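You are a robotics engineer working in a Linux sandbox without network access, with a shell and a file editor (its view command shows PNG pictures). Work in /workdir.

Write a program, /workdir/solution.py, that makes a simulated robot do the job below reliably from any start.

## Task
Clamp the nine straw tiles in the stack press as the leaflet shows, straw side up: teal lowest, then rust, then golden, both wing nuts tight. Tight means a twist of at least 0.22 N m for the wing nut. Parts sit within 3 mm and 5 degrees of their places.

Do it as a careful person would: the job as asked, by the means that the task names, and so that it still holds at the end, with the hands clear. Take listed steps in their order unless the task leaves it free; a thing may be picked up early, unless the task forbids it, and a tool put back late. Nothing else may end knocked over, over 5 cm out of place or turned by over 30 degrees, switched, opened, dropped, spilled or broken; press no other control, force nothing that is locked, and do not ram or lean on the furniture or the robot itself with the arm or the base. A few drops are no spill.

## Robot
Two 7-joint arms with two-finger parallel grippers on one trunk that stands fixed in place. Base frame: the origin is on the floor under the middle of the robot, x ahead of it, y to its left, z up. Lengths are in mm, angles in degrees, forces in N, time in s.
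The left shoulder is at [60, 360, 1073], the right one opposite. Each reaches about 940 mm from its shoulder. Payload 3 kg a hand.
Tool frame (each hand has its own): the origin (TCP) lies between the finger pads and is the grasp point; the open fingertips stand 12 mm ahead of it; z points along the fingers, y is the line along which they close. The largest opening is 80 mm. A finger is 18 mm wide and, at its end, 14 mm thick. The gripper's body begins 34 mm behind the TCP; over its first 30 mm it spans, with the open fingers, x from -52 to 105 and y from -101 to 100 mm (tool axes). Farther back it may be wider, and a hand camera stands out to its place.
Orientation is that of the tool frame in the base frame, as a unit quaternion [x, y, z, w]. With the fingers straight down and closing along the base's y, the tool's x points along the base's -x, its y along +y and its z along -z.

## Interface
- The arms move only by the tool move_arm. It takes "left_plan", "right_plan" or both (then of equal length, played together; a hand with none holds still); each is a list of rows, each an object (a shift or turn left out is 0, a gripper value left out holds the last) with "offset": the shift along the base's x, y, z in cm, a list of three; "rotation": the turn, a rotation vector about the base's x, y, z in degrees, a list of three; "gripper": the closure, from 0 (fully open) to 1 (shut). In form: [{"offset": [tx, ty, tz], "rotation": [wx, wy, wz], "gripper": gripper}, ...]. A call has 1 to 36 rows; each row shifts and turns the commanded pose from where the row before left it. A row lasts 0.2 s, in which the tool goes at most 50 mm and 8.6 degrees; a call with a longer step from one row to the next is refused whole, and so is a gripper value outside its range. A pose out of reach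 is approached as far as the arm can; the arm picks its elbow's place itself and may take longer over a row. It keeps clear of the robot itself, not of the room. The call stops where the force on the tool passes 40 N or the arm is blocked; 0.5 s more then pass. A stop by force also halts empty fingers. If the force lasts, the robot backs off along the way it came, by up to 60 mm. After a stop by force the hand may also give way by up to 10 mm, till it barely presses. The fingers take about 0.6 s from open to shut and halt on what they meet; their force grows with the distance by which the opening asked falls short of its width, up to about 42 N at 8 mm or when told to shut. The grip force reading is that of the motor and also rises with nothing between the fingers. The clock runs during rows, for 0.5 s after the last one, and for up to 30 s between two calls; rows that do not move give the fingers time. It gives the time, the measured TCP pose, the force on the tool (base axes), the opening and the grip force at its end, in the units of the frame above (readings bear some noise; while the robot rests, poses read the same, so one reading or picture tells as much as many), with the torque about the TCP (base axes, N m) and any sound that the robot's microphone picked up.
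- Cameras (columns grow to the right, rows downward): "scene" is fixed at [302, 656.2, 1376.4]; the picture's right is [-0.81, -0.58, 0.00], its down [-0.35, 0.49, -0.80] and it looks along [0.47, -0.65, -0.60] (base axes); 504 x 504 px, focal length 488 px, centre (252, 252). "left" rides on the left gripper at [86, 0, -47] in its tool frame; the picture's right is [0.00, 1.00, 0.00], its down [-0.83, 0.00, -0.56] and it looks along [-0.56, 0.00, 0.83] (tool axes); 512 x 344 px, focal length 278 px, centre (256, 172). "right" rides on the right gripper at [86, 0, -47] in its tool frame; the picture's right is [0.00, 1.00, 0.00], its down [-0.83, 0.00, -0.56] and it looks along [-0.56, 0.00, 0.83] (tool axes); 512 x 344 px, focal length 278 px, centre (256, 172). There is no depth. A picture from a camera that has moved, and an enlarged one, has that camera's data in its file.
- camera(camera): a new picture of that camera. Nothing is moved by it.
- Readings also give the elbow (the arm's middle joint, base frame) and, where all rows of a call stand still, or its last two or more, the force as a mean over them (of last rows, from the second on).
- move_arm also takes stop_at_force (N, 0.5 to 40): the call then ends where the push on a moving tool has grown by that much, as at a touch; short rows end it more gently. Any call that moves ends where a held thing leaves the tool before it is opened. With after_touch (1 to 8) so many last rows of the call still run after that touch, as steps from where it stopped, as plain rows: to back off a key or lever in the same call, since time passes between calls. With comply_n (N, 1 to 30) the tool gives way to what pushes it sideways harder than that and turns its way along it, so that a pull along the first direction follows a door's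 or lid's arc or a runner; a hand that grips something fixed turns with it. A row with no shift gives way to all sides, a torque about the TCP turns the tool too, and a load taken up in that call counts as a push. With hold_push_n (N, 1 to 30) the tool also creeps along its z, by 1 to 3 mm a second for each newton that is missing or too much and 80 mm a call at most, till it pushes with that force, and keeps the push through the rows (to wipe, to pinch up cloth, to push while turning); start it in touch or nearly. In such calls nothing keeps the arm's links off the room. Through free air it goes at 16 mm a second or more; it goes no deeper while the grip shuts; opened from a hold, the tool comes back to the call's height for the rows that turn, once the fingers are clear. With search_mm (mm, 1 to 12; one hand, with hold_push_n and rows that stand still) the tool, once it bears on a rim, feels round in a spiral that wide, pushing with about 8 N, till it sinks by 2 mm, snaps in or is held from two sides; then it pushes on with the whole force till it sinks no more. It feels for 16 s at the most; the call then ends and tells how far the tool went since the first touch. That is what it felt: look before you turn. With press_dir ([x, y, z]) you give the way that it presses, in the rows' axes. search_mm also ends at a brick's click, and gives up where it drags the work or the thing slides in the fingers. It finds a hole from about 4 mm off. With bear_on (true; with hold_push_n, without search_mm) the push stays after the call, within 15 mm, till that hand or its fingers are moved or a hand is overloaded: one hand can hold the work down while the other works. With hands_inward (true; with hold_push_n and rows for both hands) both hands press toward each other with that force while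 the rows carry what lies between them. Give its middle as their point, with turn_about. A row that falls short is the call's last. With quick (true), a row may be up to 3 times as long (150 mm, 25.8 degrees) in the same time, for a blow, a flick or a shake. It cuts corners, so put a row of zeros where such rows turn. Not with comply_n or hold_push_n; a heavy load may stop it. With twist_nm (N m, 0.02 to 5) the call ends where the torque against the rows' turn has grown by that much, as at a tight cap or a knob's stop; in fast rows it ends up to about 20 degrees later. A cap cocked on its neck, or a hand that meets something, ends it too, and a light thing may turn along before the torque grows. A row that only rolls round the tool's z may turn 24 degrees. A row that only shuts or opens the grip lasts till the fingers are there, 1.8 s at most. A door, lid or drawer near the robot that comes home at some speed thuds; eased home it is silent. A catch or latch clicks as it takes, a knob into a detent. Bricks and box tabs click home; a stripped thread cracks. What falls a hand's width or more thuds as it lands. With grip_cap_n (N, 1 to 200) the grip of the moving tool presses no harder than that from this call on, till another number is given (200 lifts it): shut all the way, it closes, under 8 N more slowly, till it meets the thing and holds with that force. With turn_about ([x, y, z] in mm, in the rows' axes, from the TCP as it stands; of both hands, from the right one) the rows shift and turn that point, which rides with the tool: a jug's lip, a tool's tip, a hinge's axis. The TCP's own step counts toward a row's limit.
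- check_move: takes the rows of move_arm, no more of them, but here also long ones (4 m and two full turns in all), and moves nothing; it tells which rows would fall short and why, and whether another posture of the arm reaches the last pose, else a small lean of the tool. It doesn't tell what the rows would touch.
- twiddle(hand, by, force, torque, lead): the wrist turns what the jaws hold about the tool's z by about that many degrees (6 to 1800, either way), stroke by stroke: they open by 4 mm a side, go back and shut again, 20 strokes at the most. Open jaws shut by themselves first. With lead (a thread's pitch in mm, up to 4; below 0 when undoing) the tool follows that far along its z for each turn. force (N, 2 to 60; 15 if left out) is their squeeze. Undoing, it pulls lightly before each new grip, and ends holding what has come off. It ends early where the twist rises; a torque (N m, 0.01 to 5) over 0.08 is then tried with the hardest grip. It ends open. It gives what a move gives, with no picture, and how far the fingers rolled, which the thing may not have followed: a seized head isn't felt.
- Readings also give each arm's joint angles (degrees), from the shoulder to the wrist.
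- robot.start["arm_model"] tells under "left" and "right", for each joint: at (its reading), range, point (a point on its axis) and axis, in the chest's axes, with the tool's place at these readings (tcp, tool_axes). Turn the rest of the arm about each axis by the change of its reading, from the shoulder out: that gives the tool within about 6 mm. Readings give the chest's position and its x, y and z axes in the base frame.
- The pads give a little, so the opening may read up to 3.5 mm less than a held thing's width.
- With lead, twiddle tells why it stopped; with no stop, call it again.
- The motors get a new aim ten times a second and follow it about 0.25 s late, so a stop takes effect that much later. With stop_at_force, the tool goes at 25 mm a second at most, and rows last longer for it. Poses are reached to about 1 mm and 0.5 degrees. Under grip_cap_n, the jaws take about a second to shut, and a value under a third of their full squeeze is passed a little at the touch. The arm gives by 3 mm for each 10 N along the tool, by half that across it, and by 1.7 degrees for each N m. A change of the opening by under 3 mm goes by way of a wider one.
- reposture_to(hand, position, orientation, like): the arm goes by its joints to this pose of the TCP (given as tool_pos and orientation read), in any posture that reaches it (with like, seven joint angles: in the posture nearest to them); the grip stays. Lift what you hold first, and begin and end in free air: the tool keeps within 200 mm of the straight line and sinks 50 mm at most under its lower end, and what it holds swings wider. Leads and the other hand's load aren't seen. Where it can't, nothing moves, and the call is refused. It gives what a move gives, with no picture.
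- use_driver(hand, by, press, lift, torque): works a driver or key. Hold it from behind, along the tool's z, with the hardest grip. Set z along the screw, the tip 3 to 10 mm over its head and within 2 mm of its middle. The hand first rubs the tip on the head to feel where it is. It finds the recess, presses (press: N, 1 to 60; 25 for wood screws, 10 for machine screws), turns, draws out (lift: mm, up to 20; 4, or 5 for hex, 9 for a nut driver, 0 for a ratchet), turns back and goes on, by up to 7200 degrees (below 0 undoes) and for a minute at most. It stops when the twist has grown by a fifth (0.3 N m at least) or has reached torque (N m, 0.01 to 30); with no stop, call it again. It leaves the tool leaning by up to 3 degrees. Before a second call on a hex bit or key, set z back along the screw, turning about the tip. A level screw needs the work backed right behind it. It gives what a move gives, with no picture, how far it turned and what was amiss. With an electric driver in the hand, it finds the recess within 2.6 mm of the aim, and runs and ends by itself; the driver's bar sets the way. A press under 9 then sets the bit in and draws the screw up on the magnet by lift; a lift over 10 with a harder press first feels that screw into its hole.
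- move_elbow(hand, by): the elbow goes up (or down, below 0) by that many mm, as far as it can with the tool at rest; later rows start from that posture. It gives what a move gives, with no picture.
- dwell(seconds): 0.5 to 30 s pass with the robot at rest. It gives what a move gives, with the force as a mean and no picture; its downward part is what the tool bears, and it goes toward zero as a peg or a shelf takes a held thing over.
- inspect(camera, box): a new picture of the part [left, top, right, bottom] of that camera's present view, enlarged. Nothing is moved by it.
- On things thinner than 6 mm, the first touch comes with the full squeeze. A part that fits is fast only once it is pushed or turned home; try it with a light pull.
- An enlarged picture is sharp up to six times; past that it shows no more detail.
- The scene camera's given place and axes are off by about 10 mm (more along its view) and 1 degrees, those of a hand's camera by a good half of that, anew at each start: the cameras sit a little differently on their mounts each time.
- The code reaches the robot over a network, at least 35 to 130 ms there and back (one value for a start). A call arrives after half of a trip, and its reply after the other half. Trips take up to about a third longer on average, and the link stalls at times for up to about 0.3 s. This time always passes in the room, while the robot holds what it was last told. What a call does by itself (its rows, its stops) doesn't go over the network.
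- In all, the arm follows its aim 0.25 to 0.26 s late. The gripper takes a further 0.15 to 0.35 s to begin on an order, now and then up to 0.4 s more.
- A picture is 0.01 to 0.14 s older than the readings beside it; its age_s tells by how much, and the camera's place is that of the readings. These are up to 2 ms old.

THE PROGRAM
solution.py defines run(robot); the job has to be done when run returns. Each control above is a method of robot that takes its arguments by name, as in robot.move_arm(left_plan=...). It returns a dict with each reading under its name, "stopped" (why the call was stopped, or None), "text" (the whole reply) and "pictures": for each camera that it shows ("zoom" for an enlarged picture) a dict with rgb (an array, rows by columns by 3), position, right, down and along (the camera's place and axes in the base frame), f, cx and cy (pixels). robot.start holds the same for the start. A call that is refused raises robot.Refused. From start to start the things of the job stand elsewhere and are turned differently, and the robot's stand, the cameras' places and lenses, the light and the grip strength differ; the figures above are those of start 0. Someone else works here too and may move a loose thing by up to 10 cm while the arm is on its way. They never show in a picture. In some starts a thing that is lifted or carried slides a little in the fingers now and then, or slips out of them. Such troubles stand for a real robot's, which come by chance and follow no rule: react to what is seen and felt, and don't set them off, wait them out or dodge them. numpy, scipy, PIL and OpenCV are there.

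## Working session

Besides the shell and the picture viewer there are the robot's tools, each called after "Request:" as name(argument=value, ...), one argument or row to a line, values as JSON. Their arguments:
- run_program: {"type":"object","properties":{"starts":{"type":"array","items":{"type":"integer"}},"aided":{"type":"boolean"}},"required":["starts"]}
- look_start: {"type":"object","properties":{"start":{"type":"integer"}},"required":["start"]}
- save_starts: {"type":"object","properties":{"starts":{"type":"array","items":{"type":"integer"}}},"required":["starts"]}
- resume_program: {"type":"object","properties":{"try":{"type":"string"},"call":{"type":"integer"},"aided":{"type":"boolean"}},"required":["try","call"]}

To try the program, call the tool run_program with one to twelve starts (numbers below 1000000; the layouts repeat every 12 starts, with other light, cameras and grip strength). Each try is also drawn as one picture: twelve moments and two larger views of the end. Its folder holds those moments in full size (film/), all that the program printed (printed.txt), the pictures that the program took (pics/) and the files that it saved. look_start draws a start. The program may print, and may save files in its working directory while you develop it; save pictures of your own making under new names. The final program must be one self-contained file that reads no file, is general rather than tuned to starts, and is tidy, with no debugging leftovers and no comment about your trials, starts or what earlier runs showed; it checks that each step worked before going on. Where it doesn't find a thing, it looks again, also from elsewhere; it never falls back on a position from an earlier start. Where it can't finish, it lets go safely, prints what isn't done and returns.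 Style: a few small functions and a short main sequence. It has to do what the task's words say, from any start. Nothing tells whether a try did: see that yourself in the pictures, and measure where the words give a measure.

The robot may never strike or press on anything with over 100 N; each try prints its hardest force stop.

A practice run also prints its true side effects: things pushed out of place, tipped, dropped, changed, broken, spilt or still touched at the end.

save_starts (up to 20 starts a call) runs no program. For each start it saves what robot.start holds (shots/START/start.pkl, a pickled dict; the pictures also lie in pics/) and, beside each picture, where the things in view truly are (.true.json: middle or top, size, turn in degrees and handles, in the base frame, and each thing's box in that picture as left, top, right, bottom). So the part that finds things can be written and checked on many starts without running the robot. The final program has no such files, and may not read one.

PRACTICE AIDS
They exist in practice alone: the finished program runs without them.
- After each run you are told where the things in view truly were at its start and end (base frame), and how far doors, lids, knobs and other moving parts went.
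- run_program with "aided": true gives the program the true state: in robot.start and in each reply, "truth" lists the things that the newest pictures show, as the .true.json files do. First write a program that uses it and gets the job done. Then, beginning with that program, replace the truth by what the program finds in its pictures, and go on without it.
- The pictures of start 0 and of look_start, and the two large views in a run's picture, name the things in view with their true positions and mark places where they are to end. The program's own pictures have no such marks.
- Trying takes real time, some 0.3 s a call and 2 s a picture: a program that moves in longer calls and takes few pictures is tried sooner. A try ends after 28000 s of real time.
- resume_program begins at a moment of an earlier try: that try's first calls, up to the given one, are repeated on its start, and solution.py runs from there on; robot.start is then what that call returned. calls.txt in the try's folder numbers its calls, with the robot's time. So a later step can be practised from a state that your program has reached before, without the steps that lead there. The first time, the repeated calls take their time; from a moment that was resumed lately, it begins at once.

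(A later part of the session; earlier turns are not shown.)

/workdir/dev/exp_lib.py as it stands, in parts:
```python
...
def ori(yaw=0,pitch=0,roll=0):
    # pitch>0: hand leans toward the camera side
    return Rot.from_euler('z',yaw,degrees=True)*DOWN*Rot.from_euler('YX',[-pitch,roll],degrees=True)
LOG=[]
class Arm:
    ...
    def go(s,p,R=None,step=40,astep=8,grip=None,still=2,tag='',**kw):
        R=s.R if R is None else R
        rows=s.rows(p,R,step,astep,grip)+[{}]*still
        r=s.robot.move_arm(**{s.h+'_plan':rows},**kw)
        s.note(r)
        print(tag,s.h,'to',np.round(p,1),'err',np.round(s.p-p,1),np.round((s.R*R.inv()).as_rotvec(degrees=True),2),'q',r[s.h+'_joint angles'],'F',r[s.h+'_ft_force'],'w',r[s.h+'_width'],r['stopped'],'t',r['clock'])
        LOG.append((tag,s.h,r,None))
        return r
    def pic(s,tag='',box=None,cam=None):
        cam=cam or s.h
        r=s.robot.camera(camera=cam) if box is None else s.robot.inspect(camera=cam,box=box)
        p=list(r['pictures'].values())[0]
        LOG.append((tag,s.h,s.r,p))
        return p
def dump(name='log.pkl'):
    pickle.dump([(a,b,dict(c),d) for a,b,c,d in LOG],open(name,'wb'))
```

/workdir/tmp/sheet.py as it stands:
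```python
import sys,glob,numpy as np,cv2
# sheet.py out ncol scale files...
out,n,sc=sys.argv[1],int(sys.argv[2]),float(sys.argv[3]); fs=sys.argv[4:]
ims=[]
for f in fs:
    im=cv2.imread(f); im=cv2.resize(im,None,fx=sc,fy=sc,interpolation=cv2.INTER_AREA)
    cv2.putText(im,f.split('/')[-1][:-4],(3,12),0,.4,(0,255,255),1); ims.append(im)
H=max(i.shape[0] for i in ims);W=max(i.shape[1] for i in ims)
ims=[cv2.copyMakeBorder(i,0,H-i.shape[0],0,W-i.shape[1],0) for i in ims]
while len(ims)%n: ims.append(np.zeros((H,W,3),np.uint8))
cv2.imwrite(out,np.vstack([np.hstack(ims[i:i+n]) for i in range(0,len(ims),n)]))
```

View /workdir/tmp/s.png

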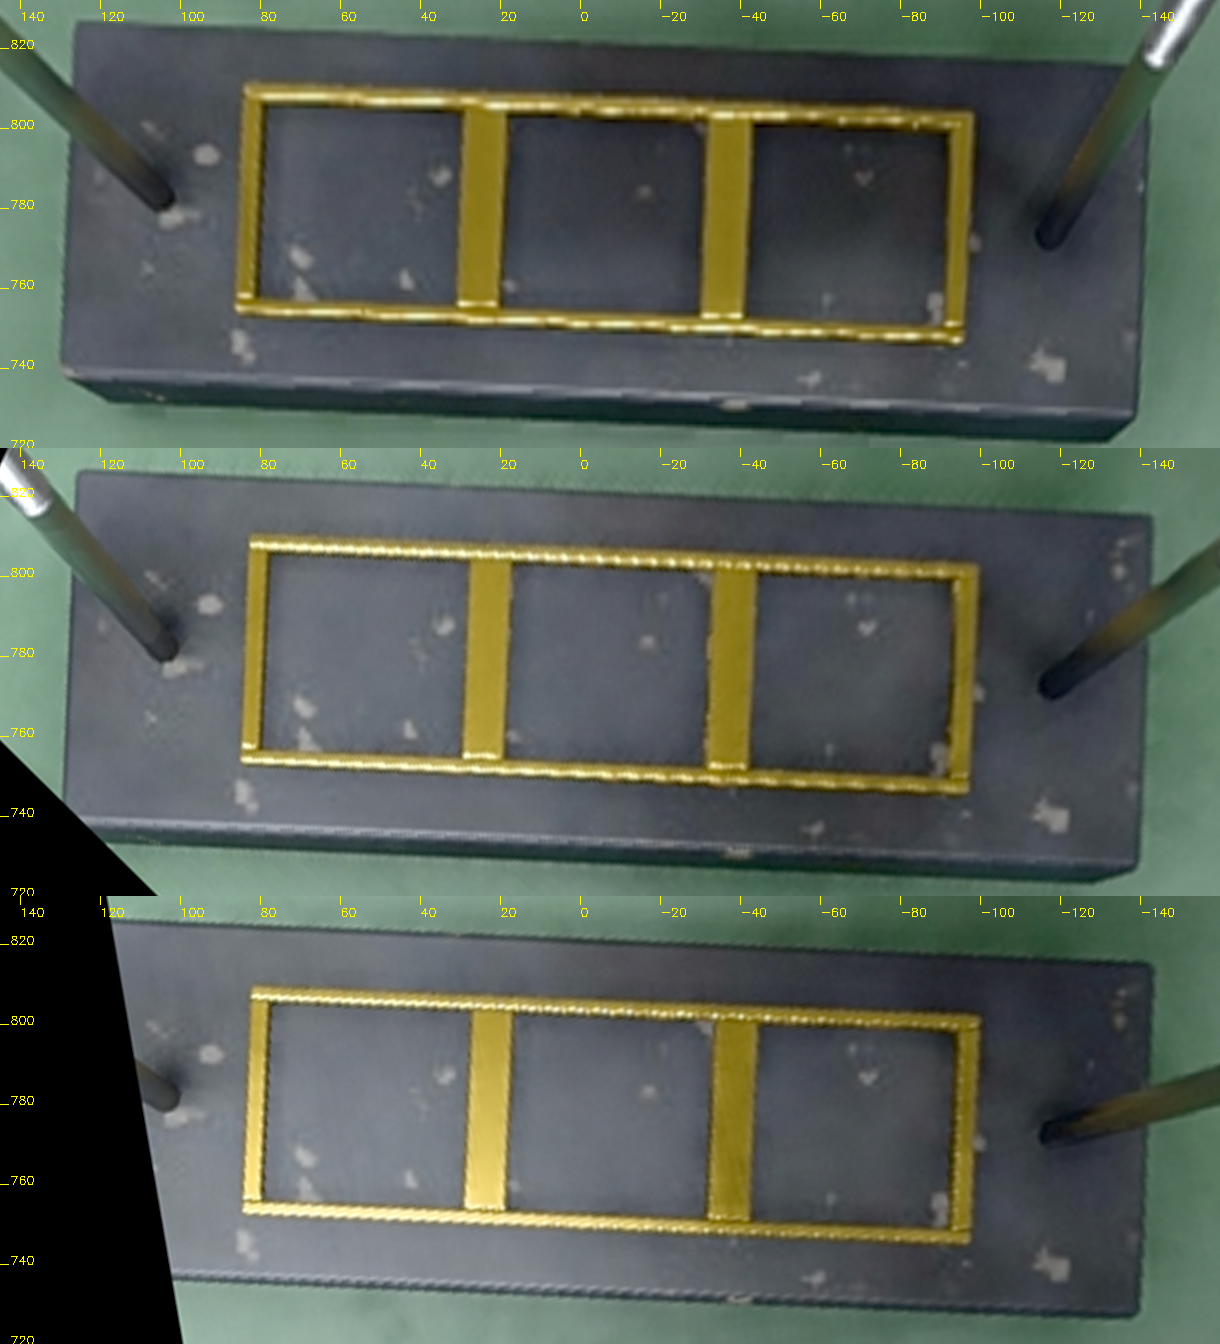

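```bash
cd /workdir; cat > dev/e3.py <<'E'
def zoom(A,X,half,tag):
    p=A.pic('full_'+tag)
    q=np.array([p['right'],p['down'],p['along']])@(np.array(X)-p['position'])
    u,v=q[0]/q[2]*p['f']+256,q[1]/q[2]*p['f']+172; w=half/q[2]*p['f']; w=max(w,43)
    return A.pic(tag,[int(max(0,u-w)),int(max(0,v-w*.67)),int(min(512,u+w)),int(min(344,v+w*.67))])
def run(robot):
    L=Arm(robot,'left'); R=Arm(robot,'right')
    L.go([600,140,810],ori(0),tag='park')
    zoom(L,[593,125,752],35,'caulhole')
    zoom(L,[609,70,748],20,'washer')
    L.go([600,20,830],ori(0),tag='park')
    zoom(L,[627,3,751],30,'nut')
    L.go([680,3,830],ori(0,-10),tag='park')
    zoom(L,[627,3,751],30,'nut')
    L.go([770,220,830],ori(0,0),tag='park')
    zoom(L,[835,192,758],30,'barhole')
    L.go([560,300,1000],ori(0),tag='park')
    R.go([680,-117,900],ori(0,0),tag='a')
    R.go([680,-117,860],ori(0,20),tag='a')
    zoom(R,[772,-117,840],20,'stud')
    zoom(R,[774,-40,760],30,'bead')
    R.go([700,-117,900],ori(0,0),tag='a')
    R.go([740,-170,900],ori(88,0),tag='a')
    S=np.array([772.2,-116.9]);o=ori(88,0);M=o.as_matrix()
    for x,y in [(-62,0),(-56,0),(-50,0),(-44,0),(-38,0),(-33,0),(-25,0),(-44,20),(-44,-20),(25,0),(34,0),(42,0),(50,0),(58,0),(66,0),(74,0),(86,0),(98,0),(106,0),(112,0),(86,18),(86,28)]:
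        p=S-M[:2,:2]@[x,y]
        R.go([*R.p[:2],865],o,tag='_');R.go([*p,865],o,tag='_');R.go([*p,830],o,tag='_')
        r=R.go([*p,778],o,stop_at_force=3,still=0,step=10,tag='_')
        print('PROBE',x,y,np.round(M[:2,:2].T@(S-R.p[:2]),1),'behind',round(849-R.p[2],1),r['right_ft_force'],str(r['stopped'])[:30])
    R.go([*R.p[:2],900],o,tag='_')
    dump()
E
sed -i "s/^        print(tag,s.h,'to'/        if tag!='_': print(tag,s.h,'to'/" dev/exp_lib.py
cat dev/exp_lib.py dev/e3.py > solution.py
```

```text
(no output)
```

Request:
run_program(
  starts=[0],
)

```text
start 0: the program ran to its end; ended at 161 s after 112 calls; force stops 0; side effects: none; picture: runs/005_start0/film.png
truly, at the start (base frame, mm): iron press base middle [776.0, -7.0, 795.0], turned -92.0 degrees; teal straw tile middle [756.0, -310.0, 745.0], turned -94.0 degrees; teal straw tile middle [618.0, -102.0, 745.0], turned -59.0 degrees; teal straw tile middle [880.0, -401.0, 745.0], turned -113.0 degrees; beaded caul middle [589.0, 235.0, 747.0], turned -92.0 degrees; rust straw tile middle [663.0, -387.0, 745.0], turned -67.0 degrees; rust straw tile middle [662.0, -229.0, 745.0], turned -114.0 degrees; rust straw tile middle [875.0, -321.0, 745.0], turned -51.0 degrees; beaded caul middle [731.0, 317.0, 747.0], turned -97.0 degrees; golden straw tile middle [846.0, -239.0, 745.0], turned -94.0 degrees; golden straw tile middle [748.0, -222.0, 745.0], turned -117.0 degrees; golden straw tile middle [749.0, -404.0, 745.0], turned -103.0 degrees; dark pressure bar middle [833.0, 302.0, 749.0], turned -91.0 degrees; thick washer middle [609.0, 70.0, 744.0], turned -81.0 degrees; thick washer middle [655.0, 54.0, 744.0], turned -91.0 degrees; wing nut middle [627.0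, 3.0, 751.0], turned -104.0 degrees
truly, at the end (base frame, mm): iron press base middle [776.0, -7.0, 795.0], turned -92.0 degrees; teal straw tile middle [756.0, -310.0, 745.0], turned -94.0 degrees; teal straw tile middle [618.0, -102.0, 745.0], turned -59.0 degrees; beaded caul middle [589.0, 235.0, 747.0], turned -92.0 degrees; rust straw tile middle [663.0, -387.0, 745.0], turned -67.0 degrees; rust straw tile middle [662.0, -229.0, 745.0], turned -114.0 degrees; beaded caul middle [731.0, 317.0, 747.0], turned -97.0 degrees; golden straw tile middle [748.0, -222.0, 745.0], turned -117.0 degrees; golden straw tile middle [749.0, -404.0, 745.0], turned -103.0 degrees; dark pressure bar middle [833.0, 302.0, 749.0], turned -91.0 degrees; thick washer middle [609.0, 70.0, 744.0], turned -81.0 degrees; thick washer middle [655.0, 54.0, 744.0], turned -91.0 degrees; wing nut middle [627.0, 3.0, 751.0], turned -104.0 degrees; wing nut middle [697.0, -54.0, 751.0], turned -87.0 degrees; stack press leaflet middle [1061.0, 5.0, 873.0], turned -73.0 degrees; crank wheel middle [670.0, 560.0, 760.0], turned -90.0 degrees
52.6, 5.9, 72.9, 0.0, 63.4, 29.0] F [0.2, 0.4, 0.5] w 80.0 None t 6.1
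park left to [770 220 830] err [-1.1  0.9  0.3] [-0.11  0.11 -0.57] q [9.7, 47.8, 1.7, 82.8, -1.5, 49.6, 11.3] F [0.5, -0.3, 0.1] w 80.0 None t 8.4
park left to [ 560  300 1000] err [-0.2 -0.6  2.1] [-0.11 -0.11 -0.11] q [5.9, -2.6, 1.0, 132.6, 0.2, 49.9, 6.7] F [-0.2, 1.3, 0.5] w 80.0 None t 11.3
a right to [ 680 -117  900] err [ 0.2  1.1 -1.6] [0. 0. 0.] q [13.5, 32.1, 9.0, 99.7, -6.3, 48.7, 25.4] F [0.2, -0.2, 0.0] w 79.9 None t 13.6
a right to [ 680 -117  860] err [ 0.4 -1.1  1.8] [-0.05  0.08 -0.36] q [22.7, 31.0, -2.0, 114.1, -21.1, 17.4, 40.6] F [-0.1, 0.2, 0.7] w 79.9 None t 15.2
a right to [ 700 -117  900] err [-0.8  1.1  1.9] [ 0.23 -0.11  0.34] q [12.8, 34.6, 9.4, 95.0, -6.7, 50.7, 24.5] F [-0.5, -0.6, 0.3] w 79.9 None t 17.2
a right to [ 740 -170  900] err [ 1.3 -0.2 -2.2] [-0.24  0.09  0.06] q [-2.7, 41.3, 23.0, 87.3, -18.4, 55.3, -62.3] F [-1.1, 0.8, -0.5] w 79.9 None t 20.4
PROBE -62 0 [-62.7   0.3] behind 70.8 [0.5, -0.1, 0.4] None
PROBE -56 0 [-56.9   1.2] behind 71.7 [0.5, 0.3, 0.0] None
PROBE -50 0 [-49.4   0.7] behind 45.1 [0.2, 0.3, -0.1] stopped in row 4 (right hand):
PROBE -44 0 [-42.6  -0.4] behind 44.9 [0.0, 0.1, 0.5] stopped in row 4 (right hand):
PROBE -38 0 [-37.7   0.2] behind 45.1 [-0.7, 0.3, 1.3] stopped in row 4 (right hand):
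PROBE -33 0 [-32.6   0. ] behind 44.5 [-0.8, 0.0, 0.3] stopped in row 4 (right hand):
PROBE -25 0 [-25.6   0.2] behind 71.7 [-0.2, -0.1, 0.5] None
PROBE -44 20 [-43.5  20.5] behind 71.5 [0.6, -0.7, 0.1] None
PROBE -44 -20 [-43.2 -18.4] behind 44.6 [-0.4, 0.3, 0.9] stopped in row 4 (right hand):
PROBE 25 0 [24.8 -0.2] behind 70.8 [0.3, 0.2, 0.0] None
PROBE 34 0 [33.1  0.1] behind 70.5 [-0.9, -0.1, -0.5] None
PROBE 42 0 [41.5  0.8] behind 68.8 [-0.9, 0.6, 0.5] None
PROBE 50 0 [51.2 -0.6] behind 71.6 [-0.5, -0.6, -1.1] None
PROBE 58 0 [59.3 -1.5] behind 70.9 [0.3, 0.0, -0.1] None
PROBE 66 0 [64.9 -0.8] behind 71.1 [0.1, 0.2, -0.2] None
PROBE 74 0 [74.  -0.3] behind 61.3 [0.3, -0.3, 0.3] stopped in row 6 (right hand):
PROBE 86 0 [86.3 -1.5] behind 52.9 [0.3, 0.2, 0.5] stopped in row 5 (right hand):
PROBE 98 0 [98.4  0.2] behind 49.8 [0.2, 0.8, 0.2] stopped in row 5 (right hand):
PROBE 106 0 [106.2   0.9] behind 60.3 [0.7, 0.7, -0.2] stopped in row 6 (right hand):
PROBE 112 0 [112.6   1.1] behind 70.5 [-0.1, -0.6, -0.3] None
PROBE 86 18 [86.3 16.3] behind 70.6 [0.6, 0.1, 0.0] None
PROBE 86 28 [85.7 21.8] behind 14.6 [0.0, -0.7, -0.6] None
```

```bash
cd /workdir; d=$(ls -d runs/* | tail -1); grep PROBE $d/printed.txt | head -12; python3 tmp/sheet.py tmp/s.png 3 1 $(ls $d/pics/*zoom.png | grep -v 000_)
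```

```text
PROBE -62 0 [-62.7   0.3] behind 70.8 [0.5, -0.1, 0.4] None
PROBE -56 0 [-56.9   1.2] behind 71.7 [0.5, 0.3, 0.0] None
PROBE -50 0 [-49.4   0.7] behind 45.1 [0.2, 0.3, -0.1] stopped in row 4 (right hand):
PROBE -44 0 [-42.6  -0.4] behind 44.9 [0.0, 0.1, 0.5] stopped in row 4 (right hand):
PROBE -38 0 [-37.7   0.2] behind 45.1 [-0.7, 0.3, 1.3] stopped in row 4 (right hand):
PROBE -33 0 [-32.6   0. ] behind 44.5 [-0.8, 0.0, 0.3] stopped in row 4 (right hand):
PROBE -25 0 [-25.6   0.2] behind 71.7 [-0.2, -0.1, 0.5] None
PROBE -44 20 [-43.5  20.5] behind 71.5 [0.6, -0.7, 0.1] None
PROBE -44 -20 [-43.2 -18.4] behind 44.6 [-0.4, 0.3, 0.9] stopped in row 4 (right hand):
PROBE 25 0 [24.8 -0.2] behind 70.8 [0.3, 0.2, 0.0] None
PROBE 34 0 [33.1  0.1] behind 70.5 [-0.9, -0.1, -0.5] None
PROBE 42 0 [41.5  0.8] behind 68.8 [-0.9, 0.6, 0.5] None
```

View /workdir/tmp/s.png

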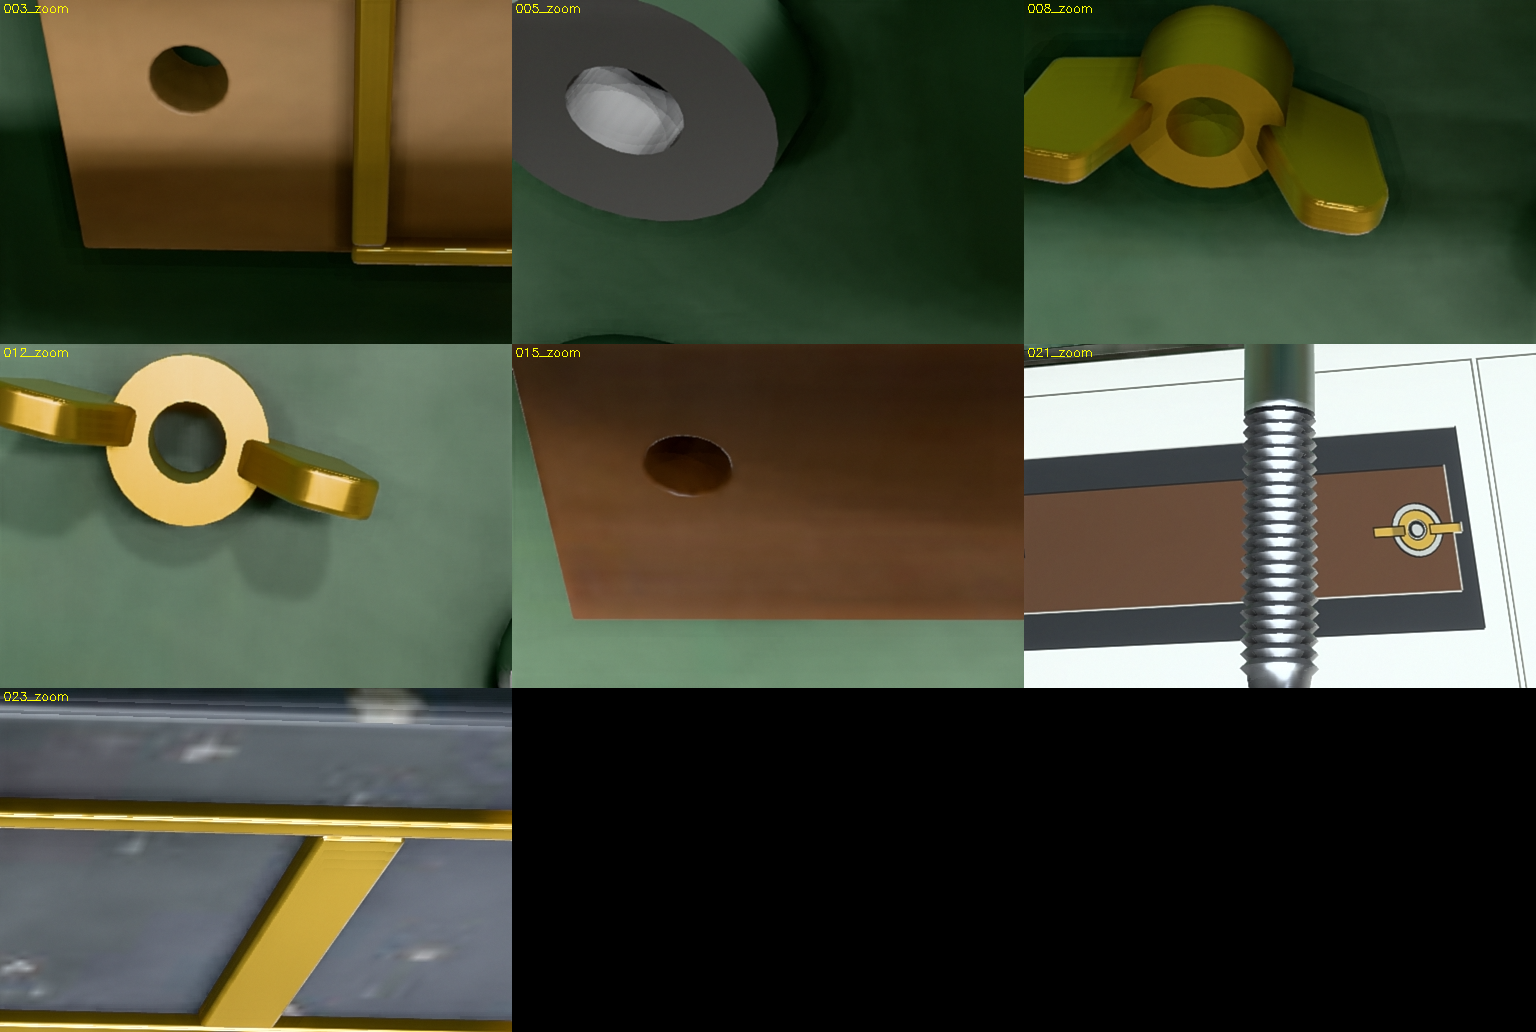

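```bash
cd /workdir
cat > dev/e4.py <<'E'
def run(robot):
    L=Arm(robot,'left'); R=Arm(robot,'right')
    T={}
    def pic(A,tag):
        r=robot.camera(camera=A.h); LOG.append((tag,A.h,A.r,r['pictures'][A.h]))
        for t in r.get('truth',[]): T[(t['name'],tuple(t['centre']))]=t
    for A,s in ((L,1),(R,-1)):
        A.go([620,300*s,1050],ori(0),tag='_'); pic(A,'s0')
    for A,s in ((R,-1),(L,1)):
        V=[([660,60*s,1020],ori(0)),([650,40*s,900],ori(0,20)),([720,30*s,930],ori(70*s,-15)),([710,70*s,930],ori(0,-10,15*s)),([740,90*s,910],ori(-90*s,10)),([760,90*s,920],ori(-130*s,-20))]
        for i,(p,o) in enumerate(V):
            A.go(p,o,tag='_'); pic(A,'v%d'%i)
            e=np.linalg.norm(A.p-p),np.degrees((A.R*o.inv()).magnitude())
            if e[0]>4 or e[1]>2: print(A.h,i,np.round(e,1))
        A.go([520,380*s,1020],ori(0),tag='_')
    pickle.dump(list(T.values()),open('truth.pkl','wb'))
    dump()
E
cat dev/exp_lib.py dev/e4.py > solution.py
```

```text
(no output)
```

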